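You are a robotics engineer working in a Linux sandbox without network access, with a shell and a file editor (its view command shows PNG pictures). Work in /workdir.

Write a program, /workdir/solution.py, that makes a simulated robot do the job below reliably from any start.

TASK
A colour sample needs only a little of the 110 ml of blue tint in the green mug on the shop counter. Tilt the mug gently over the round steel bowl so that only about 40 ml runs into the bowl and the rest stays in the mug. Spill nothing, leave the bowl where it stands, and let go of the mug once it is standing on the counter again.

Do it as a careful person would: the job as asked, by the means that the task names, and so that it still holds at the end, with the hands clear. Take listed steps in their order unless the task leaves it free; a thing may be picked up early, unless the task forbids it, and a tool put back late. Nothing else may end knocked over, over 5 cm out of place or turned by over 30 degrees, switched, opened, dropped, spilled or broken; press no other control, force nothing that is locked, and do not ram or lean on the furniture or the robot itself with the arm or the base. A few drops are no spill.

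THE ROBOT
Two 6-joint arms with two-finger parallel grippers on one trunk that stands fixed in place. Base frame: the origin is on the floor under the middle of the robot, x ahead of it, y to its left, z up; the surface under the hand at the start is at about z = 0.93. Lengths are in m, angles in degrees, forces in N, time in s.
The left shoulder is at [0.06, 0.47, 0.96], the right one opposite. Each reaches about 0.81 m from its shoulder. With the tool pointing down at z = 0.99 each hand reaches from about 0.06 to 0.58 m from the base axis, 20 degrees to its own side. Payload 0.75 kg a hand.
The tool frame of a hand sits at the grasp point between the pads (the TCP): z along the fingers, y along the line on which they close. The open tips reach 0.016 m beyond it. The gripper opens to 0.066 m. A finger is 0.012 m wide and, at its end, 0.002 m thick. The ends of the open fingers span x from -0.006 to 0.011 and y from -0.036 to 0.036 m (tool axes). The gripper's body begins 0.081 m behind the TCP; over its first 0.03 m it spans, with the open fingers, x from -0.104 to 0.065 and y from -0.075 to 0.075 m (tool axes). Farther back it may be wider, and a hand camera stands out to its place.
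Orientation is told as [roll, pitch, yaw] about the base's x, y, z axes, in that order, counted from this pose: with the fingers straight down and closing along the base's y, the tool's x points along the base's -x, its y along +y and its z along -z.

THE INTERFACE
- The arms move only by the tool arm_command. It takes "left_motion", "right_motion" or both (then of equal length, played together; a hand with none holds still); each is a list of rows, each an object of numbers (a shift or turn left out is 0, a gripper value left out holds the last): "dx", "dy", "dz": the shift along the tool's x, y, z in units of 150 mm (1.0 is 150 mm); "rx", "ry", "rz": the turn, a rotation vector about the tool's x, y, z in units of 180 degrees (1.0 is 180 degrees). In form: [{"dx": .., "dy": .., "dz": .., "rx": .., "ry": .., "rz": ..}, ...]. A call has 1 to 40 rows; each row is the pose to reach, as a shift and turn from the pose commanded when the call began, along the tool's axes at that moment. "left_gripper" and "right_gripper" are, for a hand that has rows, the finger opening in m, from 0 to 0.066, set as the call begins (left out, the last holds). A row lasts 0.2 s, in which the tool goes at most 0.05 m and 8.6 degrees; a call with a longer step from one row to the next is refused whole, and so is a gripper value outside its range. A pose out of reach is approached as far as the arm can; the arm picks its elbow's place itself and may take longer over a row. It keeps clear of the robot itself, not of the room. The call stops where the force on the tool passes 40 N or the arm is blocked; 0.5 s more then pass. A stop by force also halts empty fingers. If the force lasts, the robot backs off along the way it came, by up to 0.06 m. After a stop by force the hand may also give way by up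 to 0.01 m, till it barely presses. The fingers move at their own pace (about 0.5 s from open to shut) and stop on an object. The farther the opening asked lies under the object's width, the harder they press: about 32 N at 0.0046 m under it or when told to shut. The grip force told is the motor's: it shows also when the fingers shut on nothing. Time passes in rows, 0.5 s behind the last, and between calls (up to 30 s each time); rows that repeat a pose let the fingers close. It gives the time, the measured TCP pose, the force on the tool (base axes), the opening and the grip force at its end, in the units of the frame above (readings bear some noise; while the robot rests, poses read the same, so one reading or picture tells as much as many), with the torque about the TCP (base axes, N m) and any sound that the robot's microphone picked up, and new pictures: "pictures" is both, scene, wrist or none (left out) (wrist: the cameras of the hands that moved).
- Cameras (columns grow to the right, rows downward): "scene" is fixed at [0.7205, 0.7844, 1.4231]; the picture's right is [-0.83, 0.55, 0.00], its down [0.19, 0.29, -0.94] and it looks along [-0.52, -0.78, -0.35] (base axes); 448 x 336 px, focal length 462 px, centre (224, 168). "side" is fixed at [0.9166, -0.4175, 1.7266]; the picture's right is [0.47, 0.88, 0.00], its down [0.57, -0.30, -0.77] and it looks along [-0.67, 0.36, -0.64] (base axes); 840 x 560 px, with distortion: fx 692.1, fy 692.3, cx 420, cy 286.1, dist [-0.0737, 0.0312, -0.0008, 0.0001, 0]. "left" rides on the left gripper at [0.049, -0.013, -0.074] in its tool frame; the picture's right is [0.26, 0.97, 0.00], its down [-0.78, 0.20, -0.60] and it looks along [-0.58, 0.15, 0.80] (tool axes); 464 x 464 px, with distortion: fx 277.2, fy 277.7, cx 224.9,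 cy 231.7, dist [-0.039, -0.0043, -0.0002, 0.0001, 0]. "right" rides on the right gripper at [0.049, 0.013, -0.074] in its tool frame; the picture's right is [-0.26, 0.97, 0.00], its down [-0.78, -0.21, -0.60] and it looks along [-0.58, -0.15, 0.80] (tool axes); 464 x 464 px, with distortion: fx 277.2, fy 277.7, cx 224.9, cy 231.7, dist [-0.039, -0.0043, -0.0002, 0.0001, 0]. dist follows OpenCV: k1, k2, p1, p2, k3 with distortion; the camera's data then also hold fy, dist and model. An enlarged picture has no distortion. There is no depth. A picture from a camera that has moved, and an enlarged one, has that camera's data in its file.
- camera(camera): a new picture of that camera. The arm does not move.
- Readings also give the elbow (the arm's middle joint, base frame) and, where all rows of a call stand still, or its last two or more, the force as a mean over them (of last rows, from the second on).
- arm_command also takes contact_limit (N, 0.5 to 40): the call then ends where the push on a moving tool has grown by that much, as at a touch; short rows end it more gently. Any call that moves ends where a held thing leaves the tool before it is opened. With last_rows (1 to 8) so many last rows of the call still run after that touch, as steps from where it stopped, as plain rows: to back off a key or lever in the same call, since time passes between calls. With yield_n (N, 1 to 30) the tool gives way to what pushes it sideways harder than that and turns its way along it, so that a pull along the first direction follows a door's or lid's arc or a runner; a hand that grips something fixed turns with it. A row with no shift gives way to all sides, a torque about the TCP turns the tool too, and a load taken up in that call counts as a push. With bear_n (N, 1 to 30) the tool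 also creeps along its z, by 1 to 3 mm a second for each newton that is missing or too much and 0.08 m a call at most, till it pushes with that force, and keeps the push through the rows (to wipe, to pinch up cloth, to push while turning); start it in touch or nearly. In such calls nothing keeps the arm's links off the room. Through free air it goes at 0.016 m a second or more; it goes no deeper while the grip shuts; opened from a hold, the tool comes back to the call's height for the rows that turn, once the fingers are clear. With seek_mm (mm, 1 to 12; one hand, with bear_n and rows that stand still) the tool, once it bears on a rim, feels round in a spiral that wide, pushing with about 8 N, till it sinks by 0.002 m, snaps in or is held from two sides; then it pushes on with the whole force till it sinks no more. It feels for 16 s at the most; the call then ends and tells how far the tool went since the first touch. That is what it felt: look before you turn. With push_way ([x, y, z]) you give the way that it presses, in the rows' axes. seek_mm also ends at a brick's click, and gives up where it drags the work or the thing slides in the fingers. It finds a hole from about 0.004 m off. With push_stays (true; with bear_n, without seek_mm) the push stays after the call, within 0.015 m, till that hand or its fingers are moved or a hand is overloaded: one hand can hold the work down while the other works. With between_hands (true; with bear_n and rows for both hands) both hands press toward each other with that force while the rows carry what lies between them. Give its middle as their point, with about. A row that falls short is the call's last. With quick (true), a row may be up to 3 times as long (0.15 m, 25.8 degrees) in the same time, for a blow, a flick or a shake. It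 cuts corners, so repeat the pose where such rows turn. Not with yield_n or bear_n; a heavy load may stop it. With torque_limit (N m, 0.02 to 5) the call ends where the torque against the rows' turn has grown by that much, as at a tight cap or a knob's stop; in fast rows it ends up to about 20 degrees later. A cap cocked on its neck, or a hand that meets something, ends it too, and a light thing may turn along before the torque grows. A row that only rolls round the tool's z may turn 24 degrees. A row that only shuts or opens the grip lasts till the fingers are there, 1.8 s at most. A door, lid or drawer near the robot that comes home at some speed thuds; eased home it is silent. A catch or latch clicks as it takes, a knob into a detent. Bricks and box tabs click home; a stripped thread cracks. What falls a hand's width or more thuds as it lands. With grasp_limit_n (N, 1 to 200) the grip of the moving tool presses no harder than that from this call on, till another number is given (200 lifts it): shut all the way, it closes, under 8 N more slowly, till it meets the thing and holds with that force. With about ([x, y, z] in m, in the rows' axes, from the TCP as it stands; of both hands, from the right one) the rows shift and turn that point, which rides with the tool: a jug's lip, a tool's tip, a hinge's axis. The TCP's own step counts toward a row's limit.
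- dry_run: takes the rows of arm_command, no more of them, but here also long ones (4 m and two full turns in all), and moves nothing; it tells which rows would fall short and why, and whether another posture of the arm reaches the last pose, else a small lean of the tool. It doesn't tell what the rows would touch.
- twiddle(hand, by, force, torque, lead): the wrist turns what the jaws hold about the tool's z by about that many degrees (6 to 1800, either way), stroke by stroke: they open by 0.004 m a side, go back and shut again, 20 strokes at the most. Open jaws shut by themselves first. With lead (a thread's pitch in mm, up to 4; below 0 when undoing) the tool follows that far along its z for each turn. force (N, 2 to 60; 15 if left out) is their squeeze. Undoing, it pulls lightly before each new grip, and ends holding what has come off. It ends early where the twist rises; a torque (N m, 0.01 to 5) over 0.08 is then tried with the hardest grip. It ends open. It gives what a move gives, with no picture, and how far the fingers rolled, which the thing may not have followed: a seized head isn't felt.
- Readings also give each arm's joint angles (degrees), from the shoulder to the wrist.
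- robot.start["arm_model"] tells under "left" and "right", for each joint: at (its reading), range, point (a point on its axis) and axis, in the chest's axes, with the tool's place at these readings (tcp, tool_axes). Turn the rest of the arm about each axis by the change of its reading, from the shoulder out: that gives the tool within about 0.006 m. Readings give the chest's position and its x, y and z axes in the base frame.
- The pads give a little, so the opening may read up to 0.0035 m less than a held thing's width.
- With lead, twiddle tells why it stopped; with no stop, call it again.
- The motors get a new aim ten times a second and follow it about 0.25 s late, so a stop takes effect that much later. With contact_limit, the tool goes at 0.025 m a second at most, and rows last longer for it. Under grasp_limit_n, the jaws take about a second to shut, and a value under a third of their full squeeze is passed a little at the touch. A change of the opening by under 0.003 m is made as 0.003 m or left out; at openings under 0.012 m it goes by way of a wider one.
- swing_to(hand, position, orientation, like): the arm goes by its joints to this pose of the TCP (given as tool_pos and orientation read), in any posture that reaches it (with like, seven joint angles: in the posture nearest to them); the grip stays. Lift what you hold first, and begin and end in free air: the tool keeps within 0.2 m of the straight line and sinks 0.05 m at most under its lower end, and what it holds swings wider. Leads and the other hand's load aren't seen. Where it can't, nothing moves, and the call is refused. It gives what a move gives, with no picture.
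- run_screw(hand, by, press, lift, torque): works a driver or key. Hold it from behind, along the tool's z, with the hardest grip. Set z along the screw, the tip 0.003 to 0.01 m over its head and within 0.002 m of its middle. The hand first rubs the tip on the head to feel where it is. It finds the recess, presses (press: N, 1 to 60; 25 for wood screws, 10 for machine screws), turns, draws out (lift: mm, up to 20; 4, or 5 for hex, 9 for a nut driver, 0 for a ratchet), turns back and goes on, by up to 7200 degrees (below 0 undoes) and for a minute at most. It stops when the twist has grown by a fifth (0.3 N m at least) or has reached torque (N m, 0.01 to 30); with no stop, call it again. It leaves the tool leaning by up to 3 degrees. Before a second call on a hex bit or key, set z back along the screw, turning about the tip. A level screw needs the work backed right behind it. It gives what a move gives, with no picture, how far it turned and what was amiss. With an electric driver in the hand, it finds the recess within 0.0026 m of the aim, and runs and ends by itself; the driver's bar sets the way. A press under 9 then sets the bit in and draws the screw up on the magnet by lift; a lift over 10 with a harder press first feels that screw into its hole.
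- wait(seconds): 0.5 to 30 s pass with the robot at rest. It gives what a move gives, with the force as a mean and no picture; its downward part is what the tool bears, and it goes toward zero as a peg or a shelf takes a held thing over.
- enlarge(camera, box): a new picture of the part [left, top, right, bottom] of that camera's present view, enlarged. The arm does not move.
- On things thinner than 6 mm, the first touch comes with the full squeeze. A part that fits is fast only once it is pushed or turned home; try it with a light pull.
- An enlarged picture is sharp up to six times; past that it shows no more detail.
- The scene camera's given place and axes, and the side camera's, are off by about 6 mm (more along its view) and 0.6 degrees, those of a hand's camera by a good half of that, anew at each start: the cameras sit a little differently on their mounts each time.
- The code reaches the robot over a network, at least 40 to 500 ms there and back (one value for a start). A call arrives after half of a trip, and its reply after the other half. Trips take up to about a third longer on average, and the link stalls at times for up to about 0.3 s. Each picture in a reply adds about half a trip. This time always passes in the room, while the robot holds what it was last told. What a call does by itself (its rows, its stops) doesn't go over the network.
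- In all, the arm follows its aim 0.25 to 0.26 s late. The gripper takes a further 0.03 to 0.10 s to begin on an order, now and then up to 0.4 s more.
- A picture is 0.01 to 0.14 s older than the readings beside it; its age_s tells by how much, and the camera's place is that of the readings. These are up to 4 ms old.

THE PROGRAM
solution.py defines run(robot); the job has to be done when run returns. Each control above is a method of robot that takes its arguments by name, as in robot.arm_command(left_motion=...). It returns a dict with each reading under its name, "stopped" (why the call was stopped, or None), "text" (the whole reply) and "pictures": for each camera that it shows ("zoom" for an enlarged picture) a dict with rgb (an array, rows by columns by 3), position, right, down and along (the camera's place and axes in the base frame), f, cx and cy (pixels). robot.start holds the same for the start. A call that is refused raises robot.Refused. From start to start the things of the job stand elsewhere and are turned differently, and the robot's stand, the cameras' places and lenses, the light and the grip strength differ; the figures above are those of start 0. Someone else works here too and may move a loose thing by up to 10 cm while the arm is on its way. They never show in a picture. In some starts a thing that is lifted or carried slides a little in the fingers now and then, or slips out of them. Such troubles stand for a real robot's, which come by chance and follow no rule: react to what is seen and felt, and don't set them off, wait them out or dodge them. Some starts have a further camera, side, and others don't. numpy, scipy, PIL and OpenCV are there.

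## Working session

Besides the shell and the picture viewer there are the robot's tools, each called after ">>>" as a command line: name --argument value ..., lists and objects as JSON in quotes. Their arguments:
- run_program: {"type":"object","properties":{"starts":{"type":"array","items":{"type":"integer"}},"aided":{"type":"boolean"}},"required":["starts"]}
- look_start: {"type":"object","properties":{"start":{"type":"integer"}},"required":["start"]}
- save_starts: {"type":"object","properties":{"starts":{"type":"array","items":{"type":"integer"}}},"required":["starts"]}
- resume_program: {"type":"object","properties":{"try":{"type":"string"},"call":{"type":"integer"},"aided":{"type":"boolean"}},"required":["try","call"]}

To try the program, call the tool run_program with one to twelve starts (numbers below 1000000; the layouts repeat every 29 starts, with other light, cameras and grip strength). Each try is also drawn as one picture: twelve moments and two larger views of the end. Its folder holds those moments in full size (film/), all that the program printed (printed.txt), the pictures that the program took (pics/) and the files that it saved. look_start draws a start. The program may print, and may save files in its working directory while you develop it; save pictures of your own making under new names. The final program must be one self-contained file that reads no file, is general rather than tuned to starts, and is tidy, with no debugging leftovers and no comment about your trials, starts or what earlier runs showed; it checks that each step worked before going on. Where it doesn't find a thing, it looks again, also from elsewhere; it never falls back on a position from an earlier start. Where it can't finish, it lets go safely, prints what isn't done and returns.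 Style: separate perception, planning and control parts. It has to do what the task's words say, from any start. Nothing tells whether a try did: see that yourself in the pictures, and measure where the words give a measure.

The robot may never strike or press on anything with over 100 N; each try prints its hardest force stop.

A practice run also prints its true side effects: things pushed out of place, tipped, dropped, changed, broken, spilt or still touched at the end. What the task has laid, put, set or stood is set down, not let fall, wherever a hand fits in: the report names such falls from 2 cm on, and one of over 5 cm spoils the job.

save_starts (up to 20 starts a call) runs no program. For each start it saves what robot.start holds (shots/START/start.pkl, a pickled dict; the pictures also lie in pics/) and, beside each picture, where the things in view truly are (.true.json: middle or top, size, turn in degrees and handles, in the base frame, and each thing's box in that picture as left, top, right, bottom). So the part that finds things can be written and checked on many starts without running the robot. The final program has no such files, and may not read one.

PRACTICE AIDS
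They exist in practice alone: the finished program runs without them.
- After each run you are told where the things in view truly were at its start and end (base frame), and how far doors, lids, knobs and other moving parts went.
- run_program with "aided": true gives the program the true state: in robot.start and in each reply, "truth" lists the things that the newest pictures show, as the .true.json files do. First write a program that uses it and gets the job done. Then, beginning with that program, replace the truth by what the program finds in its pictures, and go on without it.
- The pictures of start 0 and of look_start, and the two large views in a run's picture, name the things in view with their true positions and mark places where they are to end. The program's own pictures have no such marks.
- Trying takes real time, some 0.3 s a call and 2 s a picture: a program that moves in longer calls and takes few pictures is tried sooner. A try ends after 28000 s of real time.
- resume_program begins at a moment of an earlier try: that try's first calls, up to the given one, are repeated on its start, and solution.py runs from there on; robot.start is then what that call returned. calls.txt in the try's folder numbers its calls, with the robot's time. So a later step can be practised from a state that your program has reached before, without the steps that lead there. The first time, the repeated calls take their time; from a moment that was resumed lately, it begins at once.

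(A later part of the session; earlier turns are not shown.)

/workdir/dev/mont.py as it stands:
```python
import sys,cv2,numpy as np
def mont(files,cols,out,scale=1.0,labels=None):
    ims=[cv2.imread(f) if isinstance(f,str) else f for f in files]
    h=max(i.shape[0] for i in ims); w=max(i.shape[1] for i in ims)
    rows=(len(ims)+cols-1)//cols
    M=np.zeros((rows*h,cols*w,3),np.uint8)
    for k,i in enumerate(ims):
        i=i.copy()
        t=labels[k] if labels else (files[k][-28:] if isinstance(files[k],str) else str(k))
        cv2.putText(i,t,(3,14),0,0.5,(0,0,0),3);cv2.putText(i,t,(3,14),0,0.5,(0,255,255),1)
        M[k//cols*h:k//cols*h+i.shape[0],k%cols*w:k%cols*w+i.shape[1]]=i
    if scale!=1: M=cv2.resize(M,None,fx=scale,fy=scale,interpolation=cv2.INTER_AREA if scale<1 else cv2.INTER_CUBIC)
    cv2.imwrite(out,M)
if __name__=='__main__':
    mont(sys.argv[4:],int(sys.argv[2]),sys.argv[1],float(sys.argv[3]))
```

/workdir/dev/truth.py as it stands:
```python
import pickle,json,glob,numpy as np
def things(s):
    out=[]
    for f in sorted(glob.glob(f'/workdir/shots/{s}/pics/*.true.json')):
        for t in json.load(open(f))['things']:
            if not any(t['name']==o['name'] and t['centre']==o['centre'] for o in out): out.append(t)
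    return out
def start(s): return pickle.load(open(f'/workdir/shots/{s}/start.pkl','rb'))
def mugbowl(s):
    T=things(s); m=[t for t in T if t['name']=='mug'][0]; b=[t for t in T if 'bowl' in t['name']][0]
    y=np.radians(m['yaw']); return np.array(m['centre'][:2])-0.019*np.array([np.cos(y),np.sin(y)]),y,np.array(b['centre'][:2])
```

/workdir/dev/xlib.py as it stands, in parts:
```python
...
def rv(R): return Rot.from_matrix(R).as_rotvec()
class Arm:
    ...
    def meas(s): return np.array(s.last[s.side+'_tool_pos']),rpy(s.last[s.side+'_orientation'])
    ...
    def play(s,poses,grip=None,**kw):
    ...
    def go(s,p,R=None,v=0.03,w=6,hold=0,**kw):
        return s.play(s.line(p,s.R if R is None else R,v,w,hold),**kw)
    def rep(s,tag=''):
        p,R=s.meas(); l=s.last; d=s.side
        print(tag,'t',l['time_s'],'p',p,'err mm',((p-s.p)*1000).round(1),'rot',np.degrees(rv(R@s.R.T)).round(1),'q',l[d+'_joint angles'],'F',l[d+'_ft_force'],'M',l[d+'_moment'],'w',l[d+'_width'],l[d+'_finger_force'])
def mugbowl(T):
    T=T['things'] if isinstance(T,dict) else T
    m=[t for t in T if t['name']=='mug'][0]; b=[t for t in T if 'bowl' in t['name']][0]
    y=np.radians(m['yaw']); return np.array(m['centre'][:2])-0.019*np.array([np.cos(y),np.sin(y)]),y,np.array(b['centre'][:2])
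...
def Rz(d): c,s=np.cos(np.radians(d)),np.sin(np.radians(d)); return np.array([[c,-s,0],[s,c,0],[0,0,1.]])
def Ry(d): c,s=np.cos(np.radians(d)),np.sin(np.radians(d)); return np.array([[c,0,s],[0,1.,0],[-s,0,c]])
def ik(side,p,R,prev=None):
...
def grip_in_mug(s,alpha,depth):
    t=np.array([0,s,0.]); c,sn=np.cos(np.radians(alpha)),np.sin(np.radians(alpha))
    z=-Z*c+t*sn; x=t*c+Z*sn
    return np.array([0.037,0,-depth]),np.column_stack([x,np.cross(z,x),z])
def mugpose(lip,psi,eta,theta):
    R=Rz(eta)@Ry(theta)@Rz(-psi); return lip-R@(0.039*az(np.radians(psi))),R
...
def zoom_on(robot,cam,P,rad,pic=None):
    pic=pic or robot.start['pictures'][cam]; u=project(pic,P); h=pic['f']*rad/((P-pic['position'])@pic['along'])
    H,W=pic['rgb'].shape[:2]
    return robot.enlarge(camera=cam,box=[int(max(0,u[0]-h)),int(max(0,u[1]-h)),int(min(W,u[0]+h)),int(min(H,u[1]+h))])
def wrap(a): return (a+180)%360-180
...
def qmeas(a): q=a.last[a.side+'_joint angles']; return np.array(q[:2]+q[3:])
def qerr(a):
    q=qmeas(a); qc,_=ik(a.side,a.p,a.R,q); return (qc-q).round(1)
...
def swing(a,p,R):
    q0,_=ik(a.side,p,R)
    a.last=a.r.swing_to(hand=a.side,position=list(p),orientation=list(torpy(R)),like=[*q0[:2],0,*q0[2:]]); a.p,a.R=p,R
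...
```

```bash
cd /workdir; P=runs/006_start26; cut -c1-190 $P/printed.txt | sed 's/ F \[.*M \[[^]]*\]//' | head -28;  python3 dev/mont.py dev/m2.png 6 0.6 $(ls $P/pics/*_left.png | tail -n +2| head -12)
```

```text
===== 1 35 0.012 handle rel 0.27898590086709874 (array([  35.8154,   -1.903 ,  108.4128,  -33.2891,   54.9108, -113.442 ]), np.float64(0.20503918733336596))
at t 10.1 p [0.4442 0.3039 1.0233] err mm [ 0.5  0.1 12. ] rot [-1.2 -1.9  0.2] q [36.0, -3.2, 0.0, 108.5, -34.2, 54.4, -112.4] w 0.0406 2.0
shut t 12.0 p [0.4448 0.3018 1.0233] err mm [ 1.1 -2.  12. ] rot [-0.6 -2.  -0.6] q [36.3, -3.0, 0.0, 108.4, -34.5, 54.4, -113.0] w 0.0065 32.3
      [([0.437, 0.321, 0.979], -83.0, 5)] qerr [-0.4  1.2  0.2  0.9  0.5 -0.2]
lift t 17.4 p [0.4434 0.303  1.0742] err mm [ -0.3  -0.8 -17.1] rot [0.8 2.1 0.3] q [35.9, -2.7, 0.0, 96.8, -28.9, 67.7, -121.8] w 0.0049 31.8
      [([0.439, 0.317, 1.025], -83.0, 5)] qerr [ 0.  -1.5 -0.9 -0.4  0.1 -0.4]
STOPPED stopped in row 14 (left hand): the held thing left the tool; the commanded pose is now the measured one
tilt t 21.1 p [0.4473 0.3023 1.1012] err mm [0. 0. 0.] rot [0. 0. 0.] q [30.3, -13.9, 0.0, 108.8, -21.8, 43.2, -116.2] w 0.0 21.5
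      [([0.524, 0.233, 0.961], -133.0, 89)] qerr [-0.  -0.   0.   0.2 -0.1 -0.1]
back t 24.9 p [0.4412 0.3044 1.0918] err mm [-2.5  0.6  0.5] rot [-0.7  0.1  0.3] q [35.9, -4.6, 0.0, 96.1, -28.8, 67.9, -121.9] w 0.0 21.2
      [([0.524, 0.233, 0.961], -133.0, 89)] qerr [ 0.   0.4 -0.2 -0.5 -0.1 -0.3]
set t 29.3 p [0.4442 0.3024 1.0182] err mm [ 0.5 -1.4  6.9] rot [-0.7 -0.4  0.2] q [35.9, -2.2, 0.0, 107.8, -33.2, 55.3, -113.4] w 0.0 20.8
away t 33.6 p [0.4451 0.3008 1.1199] err mm [  1.4  -3.  -11.4] rot [ 0.7  1.3 -0.2] q [36.0, -2.7, 0.0, 88.3, -27.9, 74.5, -126.1] w 0.0399 0.1
      [([0.524, 0.233, 0.961], -133.0, 89)] qerr [-0.1 -1.2 -0.4 -0.1  0.1  0. ]
===== -1 35 0.012 handle rel -162.93144880669394 (array([ 13.1269,  21.763 ,  75.8852,  28.8819,  60.1889, 123.4255]), np.float64(0.09384549361292627))
at t 45.0 p [0.5675 0.2653 1.0171] err mm [ -0.7  -0.2 -17.3] rot [0.7 1.8 0.1] q [13.2, 20.9, 0.0, 76.6, 29.1, 59.6, 123.3] w 0.0399 0.0
shut t 47.0 p [0.5672 0.2656 1.0172] err mm [ -1.    0.1 -17.2] rot [0.8 1.8 0. ] q [13.2, 20.9, 0.0, 76.5, 28.9, 59.7, 123.3] w 0.0 24.7
      [([0.524, 0.233, 0.961], -133.0, 89)] qerr [-0.2 -1.2 -0.7  0.4  0.2 -0.2]
lift t 52.3 p [0.5682 0.2652 1.1023] err mm [  0.   -0.3 -12.1] rot [ 0.5  1.2 -0.2] q [13.1, 21.0, 0.0, 60.3, 26.0, 73.5, 130.8] w 0.0 25.3
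      [([0.524, 0.233, 0.961], -133.0, 89)] qerr [-0.1 -0.6 -1.   0.2  0.3  0.3]
tilt t 59.0 p [0.5735 0.2633 1.1324] err mm [  5.3  -2.2 -22. ] rot [ 0.7  2.4 -0.2] q [20.8, 3.3, 0.0, 93.5, 9.3, 19.6, 116.5] w 0.0 24.7
      [([0.524, 0.233, 0.961], -133.0, 89)] qerr [ 0.1 -2.1 -0.1 -0.9 -0.4  0.8]
back t 65.1 p [0.5672 0.2644 1.1069] err mm [-1.  -1.1 -7.5] rot [ 0.5  0.7 -0.3] q [13.3, 20.6, 0.0, 60.3, 26.0, 73.5, 130.8] w 0.0 25.1
      [([0.524, 0.233, 0.961], -133.0, 89)] qerr [-0.3 -0.2 -1.   0.2  0.3  0.3]
set t 69.5 p [0.5675 0.2653 1.0241] err mm [ -0.7  -0.2 -10.3] rot [ 0.4  1.1 -0.3] q [13.1, 20.5, 0.0, 76.1, 29.3, 60.0, 122.8] w 0.0 25.0
away t 74.0 p [0.5685 0.2658 1.1468] err mm [ 0.3  0.3 -7.6] rot [0.4 0.9 0.2] q [13.1, 23.5, 0.0, 47.7, 25.1, 82.2, 135.4] w 0.0399 0.1
      [([0.524, 0.233, 0.961], -133.0, 89)] qerr [-0.1 -0.2 -0.9  0.2  0.3 -0. ]
===== 1 45 0.008 handle rel -52.93144880669395 (array([  39.5128,   18.8982,   83.8719,  -42.4175,   52.7943, -111.5135]), np.float64(0.11764402965871429))
```

View /workdir/dev/m2.png

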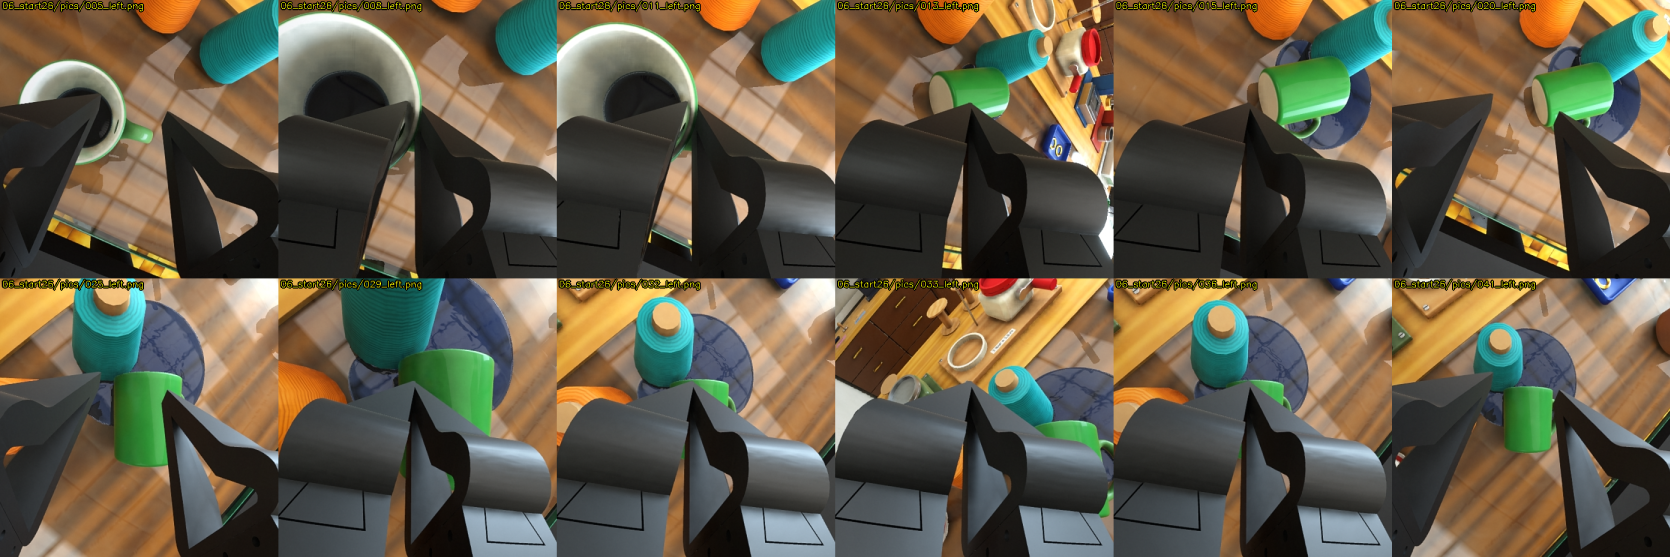

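```bash
cd /workdir
cat >> dev/xlib.py <<'E'
def fk(side,q):
    sg=-1 if side=='left' else 1
    S=np.array([.06,-.47*sg,.96]); A=Rz(sg*q[0]); F=A@Ry(q[1]+q[2])
    R=F@Rz(sg*q[3])@Ry(q[4])@Rz(sg*q[5])
    return S+A@Ry(q[1]+11.25)@Z*.3059+F@Z*.3+R@Z*.1997,R
FR=np.array([0.2,0.6,0.35,0.25,0.25,0.25])
class JArm(Arm):
    def __init__(s,*a): super().__init__(*a); s.s=np.zeros(6)
    def follow(s,poses,ff=1.0,**kw):
        qm=qmeas(s); qc,_=ik(s.side,s.p,s.R,qm); bias=qc-qm-FR*s.s
        q0,_=ik(s.side,*poses[0],qm); out=[]; prev=qm; n=len(poses)-1
        for k,(p,R) in enumerate(poses[1:]):
            q,_=ik(s.side,p,R,prev); q=q+(qm-q0)*max(0,1-(k+1)/min(n,6))
            s.s=np.clip(s.s+(q-prev)/0.15,-1,1); prev=q
            out.append(fk(s.side,q+bias+FR*s.s))
        r=s.play(out,**kw); s.want=poses[-1]
        pm,Rm=s.meas()
        print('  t',r['time_s'],'err',((pm-poses[-1][0])*1e3).round(1),np.degrees(rv(Rm@poses[-1][1].T)).round(1),'off',qerr(s),'s',s.s.round(0),'q',qmeas(s).round(),'F',round(np.linalg.norm(r[s.side+'_ft_force'])),'w',r[s.side+'_width'],r[s.side+'_finger_force'])
        if r['stopped']: raise RuntimeError(r['stopped'])
        return r
    def to(s,p,R,v=0.015,w=4,**kw):
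        p0,R0_=s.meas(); ww=rv(R@R0_.T)
        n=max(2,int(np.ceil(1.5*max(np.linalg.norm(p-p0)/v,np.degrees(np.linalg.norm(ww))/w))))
        return s.follow([(p0+(p-p0)*f,Rot.from_rotvec(ww*f).as_matrix()@R0_) for f in ease(n)],**kw)
def ease(n): return 0.5-0.5*np.cos(np.pi*np.linspace(0,1,n+1))
E
cat > dev/e5.py <<'E'
def run(robot):
    L=JArm(robot,'left'); log=[]
    def tr(r,tag):
        t=[t for t in r['truth'] if t['name']=='mug']; print(tag,[(t['centre'],t['yaw'],t['tilt']) for t in t])
        log.append((tag,r)); pickle.dump(log,open('log.pkl','wb'))
    print('fk check',fk('left',qmeas(L))[0]-L.meas()[0])
    m,yaw,b=mugbowl(robot.start['truth']); o=np.array([*m,1.025]); out=np.degrees(np.arctan2(m[1]-.47,m[0]-.06))
    s,alpha,depth=-1,35,0.018; gp,gR=grip_in_mug(s,alpha,depth)
    phi=[out+90-d for d in (35,25,45,15,55,65,75,85,95) if abs(wrap(np.degrees(yaw)-(out+90-d)))>50][0]
    P=o+Rz(phi)@gp; G=Rz(phi)@gR
    def look(tag,o):
        r=L.to(o+Rz(phi)@np.array([0.01,0.0,0.10]),G,pictures='wrist'); tr(r,tag)
        r=zoom_on(robot,'left',o,0.08,r['pictures']['left']); tr(r,tag+'zoom')
    swing(L,P+Z*0.12,G)
    look('look',o)
    tr(L.to(P+Z*0.06,G,grip=0.04,pictures='wrist'),'hover')
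    tr(L.to(P,G,v=0.01,pictures='wrist'),'down')
    tr(L.go(L.p,grip=0.0,hold=5,pictures='wrist'),'shut')
    p0,G0=L.p,L.R
    L.to(P+Z*0.04,G,v=0.008); tr(L.to(P+Z*0.04,G,v=0.008,pictures='wrist'),'lift')
    psi=165; eta=phi+psi; lip=o+Rz(eta)@np.array([0.039,0,0])
    def pose(t):
        l=lip.copy(); l[2]=0.97+0.095*np.cos(np.radians(t)); oo,R=mugpose(l,psi,eta,t); return oo+R@gp,R@gR
    th0=0; top=int(robot.start['pictures']['side']['position'][0]*1e4)%3*3+69
    for th in [20,40,50,55]+list(range(60,top+1,3))+[top,top,top-6,top-12,50,40,20,0]:
        n=max(3,int(abs(th-th0)/(1.5 if th<55 else 0.5)))
        L.follow([pose(th0+(th-th0)*f) for f in ease(n)]); th0=th
        robot.wait(seconds=1.5); r=robot.camera(camera='left'); r.update({k:v for k,v in L.last.items() if k not in r}); tr(r,f'th{th}')
    L.to(P+Z*0.01,G,v=0.008); L.go(p0,G0,v=0.005,hold=2); L.rep('set')
    tr(L.go(L.p,grip=0.04,hold=4,pictures='wrist'),'open')
    L.to(P+Z*0.07,G)
    look('after',o)
E
cat dev/xlib.py dev/e5.py > solution.py
```

```text
(no output)
```

>>> run_program --starts '[0,4,22]' --aided true

```text
start 0: the program crashed; ended at 39 s after 24 calls; force stops 0; side effects: mug tipped; mug is still touched; picture: runs/007_start0/film.png
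truly, at the start (base frame, m): mug middle [0.403, 0.245, 0.977], turned 70.0 degrees; cleaner bowl middle [0.437, -0.097, 0.965], turned 26.0 degrees; button blank middle [0.563, -0.46, 0.937], turned 0.0 degrees; ribbon reel middle [0.575, 0.463, 0.944], turned 0.0 degrees; button blank middle [0.563, -0.4, 0.937], turned 0.0 degrees; wool cone middle [0.575, 0.318, 0.99], turned 0.0 degrees; coat button middle [0.56, -0.59, 0.937], turned 0.0 degrees; blank dish middle [0.585, -0.425, 0.941], turned 90.0 degrees; ribbon reel middle [0.575, 0.578, 0.944], turned 0.0 degrees; coat button middle [0.56, -0.63, 0.937], turned 0.0 degrees; leather disc middle [0.606, -0.46, 0.935], turned 0.0 degrees; leather disc middle [0.606, -0.4, 0.935], turned 0.0 degrees; coat button middle [0.56, -0.67, 0.937], turned 0.0 degrees; coat button middle [0.61, -0.59, 0.937], turned 0.0 degrees; button dish middle [0.585, -0.65, 0.941], turned 90.0 degrees; coat button middle [0.61, -0.63, 0.937], turned 0.0 degrees
truly, at the end (base frame, m): mug middle [0.413, 0.209, 1.03], turned 70.0 degrees; cleaner bowl middle [0.437, -0.097, 0.965], turned 26.0 degrees; wool cone middle [0.575, 0.203, 0.99], turned 0.0 degrees; wool cone middle [0.575, 0.318, 0.99], turned 0.0 degrees; ribbon reel middle [0.575, 0.463, 0.944], turned 0.0 degrees; button blank middle [0.563, -0.46, 0.937], turned 0.0 degrees; button blank middle [0.563, -0.4, 0.937], turned 0.0 degrees; coat button middle [0.56, -0.59, 0.937], turned 0.0 degrees; blank dish middle [0.585, -0.425, 0.941], turned 90.0 degrees; ribbon meter crank middle [0.729, 0.335, 0.98], turned to -0.0 degrees (shut 0.0, open 360.0); coat button middle [0.56, -0.63, 0.937], turned 0.0 degrees; leather disc middle [0.606, -0.46, 0.935],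 turned 0.0 degrees; brass eyelet middle [0.585, -0.078, 0.936], turned 0.0 degrees; leather disc middle [0.606, -0.4, 0.935], turned 0.0 degrees; coat button middle [0.56, -0.67, 0.937], turned 0.0 degrees; eyelet dish middle [0.585, -0.1, 0.941], turned 90.0 degrees
truly, parts that move: ribbon meter crank turns from 0 (shut) to 360 (open) degrees: -0 at the start, -0 to -0 on the way, -0 at the end; wool winder crank turns from 0 (shut) to 360 (open) degrees: -0 at the start, -0 to -0 on the way, -0 at the end
  0.3] [-0.3 -0.   0.3] off [ 0.1 -0.2  0.2  0.1 -0.4 -0. ] s [-1.  1.  1.  1. -1. -1.] q [ 20.   2. 105.  34.  54. 114.] F 8 w 0.0399 0.0
down [([0.403, 0.245, 0.977], 70.0, 0)]
shut [([0.407, 0.247, 0.979], 71.0, 4)]
  t 13.0 err [ -0.8   1.4 -11.9] [ 1.5  1.3 -0.3] off [ 0.1 -2.4 -0.8  0.5 -0.1  0.4] s [ 0. -1. -1. -1.  1.  1.] q [ 20.   1. 100.  30.  61. 119.] F 13 w 0.0061 32.6
  t 14.2 err [ 0.2 -0.4 -1.4] [-0.   0.1  0.1] off [-0.3 -2.6 -1.   0.9 -0.4  0.2] s [-1. -1. -1.  1. -1. -0.] q [ 20.   0. 100.  31.  60. 118.] F 11 w 0.0057 31.5
lift [([0.407, 0.236, 1.011], 80.0, 12)]
  t 17.5 err [-0.2  0.2  2.4] [ 0.1 -0.5 -0.1] off [ 0.1 -2.4 -0.2  0.6 -0.4  0.2] s [ 1. -1.  1. -1. -1. -1.] q [ 24.  -9. 109.  26.  41. 113.] F 17 w 0.0049 31.9
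th20 [([0.423, 0.235, 1.026], 78.0, 28)]
  t 23.1 err [-1.5 -0.1  0.5] [-0.4  0.2  0. ] off [ 0.1 -2.1 -0.4 -0.5 -0.5  0.8] s [ 1. -1.  1. -1. -1. -1.] q [ 30. -16. 122.  22.  18. 109.] F 16 w 0.0049 32.2
th40 [([0.431, 0.238, 1.031], 78.0, 45)]
  t 27.3 err [0.1 0.3 0.7] [-0.5  0.5  0.3] off [ 0.3 -2.  -0.3 -3.  -0.8  3.1] s [ 1. -1.  1. -1. -1.  1.] q [ 32. -18. 128.  12.   4. 114.] F 15 w 0.0049 31.8
th50 [([0.435, 0.24, 1.032], 78.0, 54)]
  t 32.2 err [-1.7 -2.2 -3. ] [ 0.3  0.7 -0.9] off [   0.4   -2.2   -0.2 -171.4    5.4  171.8] s [ 1. -1.  1. -1.  1.  1.] q [ 34. -18. 132.  23.  -2. 100.] F 14 w 0.0049 32.3
th55 [([0.433, 0.24, 1.028], 77.0, 58)]
  t 36.1 err [-15.8 -26.3   0.7] [-2.7  5.7 -8.1] off [  0.9  -2.3   2.3  81.7  23.8 -83.3] s [ 1. -1.  1. -1.  1.  1.] q [ 35. -19. 133. -49.  -7. 172.] F 12 w 0.0049 31.4
th60 [([0.413, 0.209, 1.03], 70.0, 59)]
Traceback (most recent call last):
  File "solution.py", line 165, in run
    L.follow([pose(th0+(th-th0)*f) for f in ease(n)]); th0=th
    ~~~~~~~~^^^^^^^^^^^^^^^^^^^^^^^^^^^^^^^^^^^^^^^^^
  File "solution.py", line 129, in follow
    r=s.play(out,**kw); s.want=poses[-1]
  File "solution.py", line 26, in play
    s.last=s.r.arm_command(**a,**k); s.p,s.R=ch[-1]
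           ~~~~~~~~~~~~~~~^^^^^^^^^
Refused: row 3 steps farther than a row can; nothing moved

start 4: the program crashed; ended at 41 s after 24 calls; force stops 0; side effects: mug tipped; mug is still touched; picture: runs/007_start4/film.png
truly, at the start (base frame, m): mug middle [0.398, 0.166, 0.977], turned -44.0 degrees; cleaner bowl middle [0.379, -0.173, 0.965], turned 120.0 degrees; button blank middle [0.563, -0.46, 0.937], turned 0.0 degrees; ribbon reel middle [0.575, 0.475, 0.944], turned 0.0 degrees; button blank middle [0.563, -0.4, 0.937], turned 0.0 degrees; wool cone middle [0.575, 0.33, 0.99], turned 0.0 degrees; coat button middle [0.56, -0.59, 0.937], turned 0.0 degrees; blank dish middle [0.585, -0.425, 0.941], turned 90.0 degrees; ribbon reel middle [0.575, 0.59, 0.944], turned 0.0 degrees; coat button middle [0.56, -0.63, 0.937], turned 0.0 degrees; leather disc middle [0.606, -0.46, 0.935], turned 0.0 degrees; leather disc middle [0.606, -0.4, 0.935], turned 0.0 degrees; coat button middle [0.56, -0.67, 0.937], turned 0.0 degrees; coat button middle [0.61, -0.59, 0.937], turned 0.0 degrees; button dish middle [0.585, -0.65, 0.941], turned 90.0 degrees; coat button middle [0.61, -0.63, 0.937], turned 0.0 degrees
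truly, at the end (base frame, m): mug middle [0.383, 0.136, 1.038], turned -68.0 degrees; cleaner bowl middle [0.379, -0.173, 0.965], turned 120.0 degrees; wool cone middle [0.575, 0.215, 0.99], turned 0.0 degrees; wool cone middle [0.575, 0.33, 0.99], turned 0.0 degrees; button blank middle [0.563, -0.46, 0.937], turned 0.0 degrees; brass eyelet middle [0.585, -0.078, 0.936], turned 0.0 degrees; button blank middle [0.563, -0.4, 0.937], turned 0.0 degrees; coat button middle [0.56, -0.59, 0.937], turned 0.0 degrees; eyelet dish middle [0.585, -0.1, 0.941], turned 90.0 degrees; blank dish middle [0.585, -0.425, 0.941], turned 90.0 degrees; coat button middle [0.56, -0.63, 0.937], turned 0.0 degrees; leather disc middle [0.606, -0.46, 0.935], turned 0.0 degrees; brass eyelet middle [0.585, -0.124, 0.936], turned 0.0 degrees; leather disc middle [0.606, -0.4, 0.935], turned 0.0 degrees; ribbon reel middle [0.575, 0.475, 0.944], turned 0.0 degrees; coat button middle [0.56, -0.67, 0.937], turned 0.0 degrees
truly, parts that move: ribbon meter crank turns from 0 (shut) to 360 (open) degrees: -0 at the start, -0 to -0 on the way, -0 at the end; wool winder crank turns from 0 (shut) to 360 (open) degrees: -0 at the start, -0 to -0 on the way, -0 at the end
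.4 1.3] [-0.4 -0.2  0.5] off [ 0.2 -0.   0.2 -0.1 -0.1 -0.3] s [-1.  1.  1.  1. -1. -1.] q [ 27.   5. 101.  33.  54. 116.] F 9 w 0.04 0.0
down [([0.398, 0.166, 0.977], -44.0, 0)]
shut [([0.398, 0.169, 0.979], -49.0, 4)]
  t 13.6 err [ -0.2   2.1 -15.8] [ 1.4  1.3 -0.4] off [-0.  -2.5 -1.3 -0.   0.4  0.8] s [-1. -1. -1. -1.  1.  1.] q [ 27.   5.  96.  30.  61. 119.] F 14 w 0.009 22.8
  t 15.0 err [-0.4  0.9  0.3] [0.2 0.5 0.2] off [ 0.1 -2.5 -1.1  0.6 -0.   0.4] s [-0. -1. -1.  1.  1.  1.] q [ 27.   4.  95.  30.  61. 120.] F 12 w 0.009 22.5
lift [([0.4, 0.166, 1.017], -44.0, 5)]
  t 18.4 err [-1.  -1.6  1.5] [ 0.1 -0.1 -0.6] off [ 0.3 -2.6  0.  -0.  -1.   0.3] s [ 1. -1.  1. -1. -1. -1.] q [ 31.  -5. 105.  25.  42. 114.] F 18 w 0.009 22.4
th20 [([0.412, 0.164, 1.034], -47.0, 23)]
  t 24.3 err [-1.1  0.2  1.2] [-0.1 -0.2  0.1] off [ 0.2 -2.4 -0.2  0.2 -0.7  0. ] s [ 1. -1.  1. -1. -1. -1.] q [ 36. -12. 118.  19.  17. 111.] F 17 w 0.009 22.7
th40 [([0.417, 0.165, 1.043], -53.0, 42)]
  t 28.8 err [-0.4 -0.2  0.4] [-0.6  0.5  0. ] off [ 0.4 -2.3 -0.2 -7.4 -0.9  7.6] s [ 1. -1.  1. -1. -1.  1.] q [ 39. -14. 125.  14.   4. 112.] F 17 w 0.009 23.3
th50 [([0.417, 0.165, 1.043], -59.0, 51)]
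  t 34.2 err [-3.4 -2.6 -2. ] [-0.2  1.1 -0.9] off [   0.3   -2.3   -0.1 -177.1    6.2  176.8] s [ 1. -1.  1. -1.  1.  1.] q [ 40. -15. 128.  22.  -3. 102.] F 15 w 0.009 23.5
th55 [([0.411, 0.162, 1.04], -62.0, 54)]
  t 38.4 err [-22.4 -25.4  -2.2] [-1.6  6.5 -8.8] off [  0.6  -2.2   2.   79.1  25.3 -81.1] s [ 1. -1.  1. -1.  1.  1.] q [ 41. -15. 130. -53.  -8. 176.] F 15 w 0.0086 22.7
th60 [([0.383, 0.136, 1.038], -68.0, 54)]
Traceback (most recent call last):
  File "solution.py", line 165, in run
    L.follow([pose(th0+(th-th0)*f) for f in ease(n)]); th0=th
    ~~~~~~~~^^^^^^^^^^^^^^^^^^^^^^^^^^^^^^^^^^^^^^^^^
  File "solution.py", line 129, in follow
    r=s.play(out,**kw); s.want=poses[-1]
  File "solution.py", line 26, in play
    s.last=s.r.arm_command(**a,**k); s.p,s.R=ch[-1]
           ~~~~~~~~~~~~~~~^^^^^^^^^
Refused: row 3 steps farther than a row can; nothing moved

start 22: the program crashed; ended at 42 s after 24 calls; force stops 0; side effects: mug tipped; mug is still touched; picture: runs/007_start22/film.png
truly, at the start (base frame, m): mug middle [0.375, 0.155, 0.977], turned -46.0 degrees; cleaner bowl middle [0.323, -0.097, 0.965], turned -27.0 degrees; button blank middle [0.563, -0.45, 0.937], turned 0.0 degrees; button blank middle [0.563, -0.51, 0.937], turned 0.0 degrees; ribbon reel middle [0.575, 0.486, 0.944], turned 0.0 degrees; ribbon reel middle [0.575, 0.371, 0.944], turned 0.0 degrees; blank dish middle [0.585, -0.475, 0.941], turned 90.0 degrees; leather disc middle [0.606, -0.45, 0.935], turned 0.0 degrees; coat button middle [0.56, -0.64, 0.937], turned 0.0 degrees; leather disc middle [0.606, -0.51, 0.935], turned 0.0 degrees; leather luggage tag middle [0.57, -0.295, 0.931], turned 90.0 degrees; coat button middle [0.56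, -0.68, 0.937], turned 0.0 degrees; wool cone middle [0.575, 0.226, 0.99], turned 0.0 degrees; coat button middle [0.61, -0.64, 0.937], turned 0.0 degrees; coat button middle [0.56, -0.72, 0.937], turned 0.0 degrees; button dish middle [0.585, -0.7, 0.941], turned 90.0 degrees
truly, at the end (base frame, m): mug middle [0.369, 0.135, 1.039], turned -68.0 degrees; cleaner bowl middle [0.323, -0.097, 0.965], turned -27.0 degrees; wool cone middle [0.575, 0.111, 0.99], turned 0.0 degrees; wool cone middle [0.575, 0.226, 0.99], turned 0.0 degrees; ribbon reel middle [0.575, 0.371, 0.944], turned 0.0 degrees; button blank middle [0.563, -0.45, 0.937], turned 0.0 degrees; button blank middle [0.563, -0.51, 0.937], turned 0.0 degrees; blank dish middle [0.585, -0.475, 0.941], turned 90.0 degrees; leather disc middle [0.606, -0.45, 0.935], turned 0.0 degrees; leather disc middle [0.606, -0.51, 0.935], turned 0.0 degrees; coat button middle [0.56, -0.64, 0.937], turned 0.0 degrees; brass eyelet middle [0.585, -0.128, 0.936], turned 0.0 degrees; leather luggage tag middle [0.57, -0.295, 0.931], turned 90.0 degrees; coat button middle [0.56, -0.68, 0.937], turned 0.0 degrees; eyelet dish middle [0.585, -0.15, 0.941], turned 90.0 degrees; ribbon reel middle [0.575, 0.486, 0.944], turned 0.0 degrees
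truly, parts that move: ribbon meter crank turns from 0 (shut) to 360 (open) degrees: -0 at the start, -0 to -0 on the way, -0 at the end
0.8] [-0.5 -0.3 -0.2] off [ 0.1  0.1  0.1 -0.1 -0.3  0.3] s [-0.  1.  1.  1. -1. -1.] q [ 30.   3. 103.  34.  54. 114.] F 8 w 0.0399 0.1
down [([0.375, 0.155, 0.977], -46.0, 0)]
shut [([0.376, 0.158, 0.979], -49.0, 3)]
  t 13.9 err [ -0.1   2.1 -15.7] [ 1.7  1.1 -0.5] off [ 0.1 -2.5 -1.2  0.1  0.2  0.7] s [ 0. -1. -1. -1.  1.  1.] q [ 30.   3.  98.  30.  61. 119.] F 16 w 0.0088 33.5
  t 15.2 err [-0.9  0.4 -0.7] [0.4 0.4 0.2] off [-0.  -2.6 -1.1  1.1 -0.1  0.1] s [-0. -1. -1.  1.  1.  1.] q [ 30.   2.  97.  30.  61. 120.] F 13 w 0.0088 32.7
lift [([0.377, 0.157, 1.017], -46.0, 3)]
  t 18.7 err [-0.6 -1.3  3. ] [-0.3 -0.5 -0.4] off [ 0.1 -2.5 -0.3  0.2 -0.4  0.3] s [ 1. -1.  1. -1. -1. -1.] q [ 34.  -7. 107.  26.  41. 113.] F 20 w 0.0088 32.9
th20 [([0.392, 0.155, 1.035], -48.0, 20)]
  t 24.6 err [-0.7  0.1  0.8] [-0.3  0.3  0.1] off [ 0.1 -2.3 -0.3  0.  -0.5  0. ] s [ 1. -1.  1. -1. -1. -1.] q [ 39. -14. 120.  20.  18. 110.] F 19 w 0.0088 33.4
th40 [([0.399, 0.159, 1.04], -52.0, 39)]
  t 29.2 err [0.1 0.1 0.2] [-0.3  0.6  0.2] off [ 0.3 -2.3 -0.  -1.9 -0.8  1.9] s [ 1. -1.  1. -1. -1.  1.] q [ 42. -16. 126.  10.   4. 116.] F 18 w 0.0088 33.0
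th50 [([0.4, 0.16, 1.04], -56.0, 48)]
  t 35.1 err [-3.4 -0.8 -2.6] [ 0.3  0.9 -0.7] off [   0.3   -2.2   -0.2 -176.3    6.   176.3] s [ 1. -1.  1. -1.  1.  1.] q [ 43. -16. 130.  27.  -3.  96.] F 16 w 0.0088 32.4
th55 [([0.396, 0.161, 1.037], -60.0, 53)]
  t 39.3 err [-22.9 -24.    0.8] [-0.4  5.1 -9.3] off [  0.8  -1.7   2.1  79.6  25.1 -79.6] s [ 1. -1.  1. -1.  1.  1.] q [ 44. -17. 131. -53.  -8. 174.] F 14 w 0.0088 32.6
th60 [([0.369, 0.135, 1.039], -68.0, 54)]
Traceback (most recent call last):
  File "solution.py", line 165, in run
    L.follow([pose(th0+(th-th0)*f) for f in ease(n)]); th0=th
    ~~~~~~~~^^^^^^^^^^^^^^^^^^^^^^^^^^^^^^^^^^^^^^^^^
  File "solution.py", line 129, in follow
    r=s.play(out,**kw); s.want=poses[-1]
  File "solution.py", line 26, in play
    s.last=s.r.arm_command(**a,**k); s.p,s.R=ch[-1]
           ~~~~~~~~~~~~~~~^^^^^^^^^
Refused: row 3 steps farther than a row can; nothing moved
```

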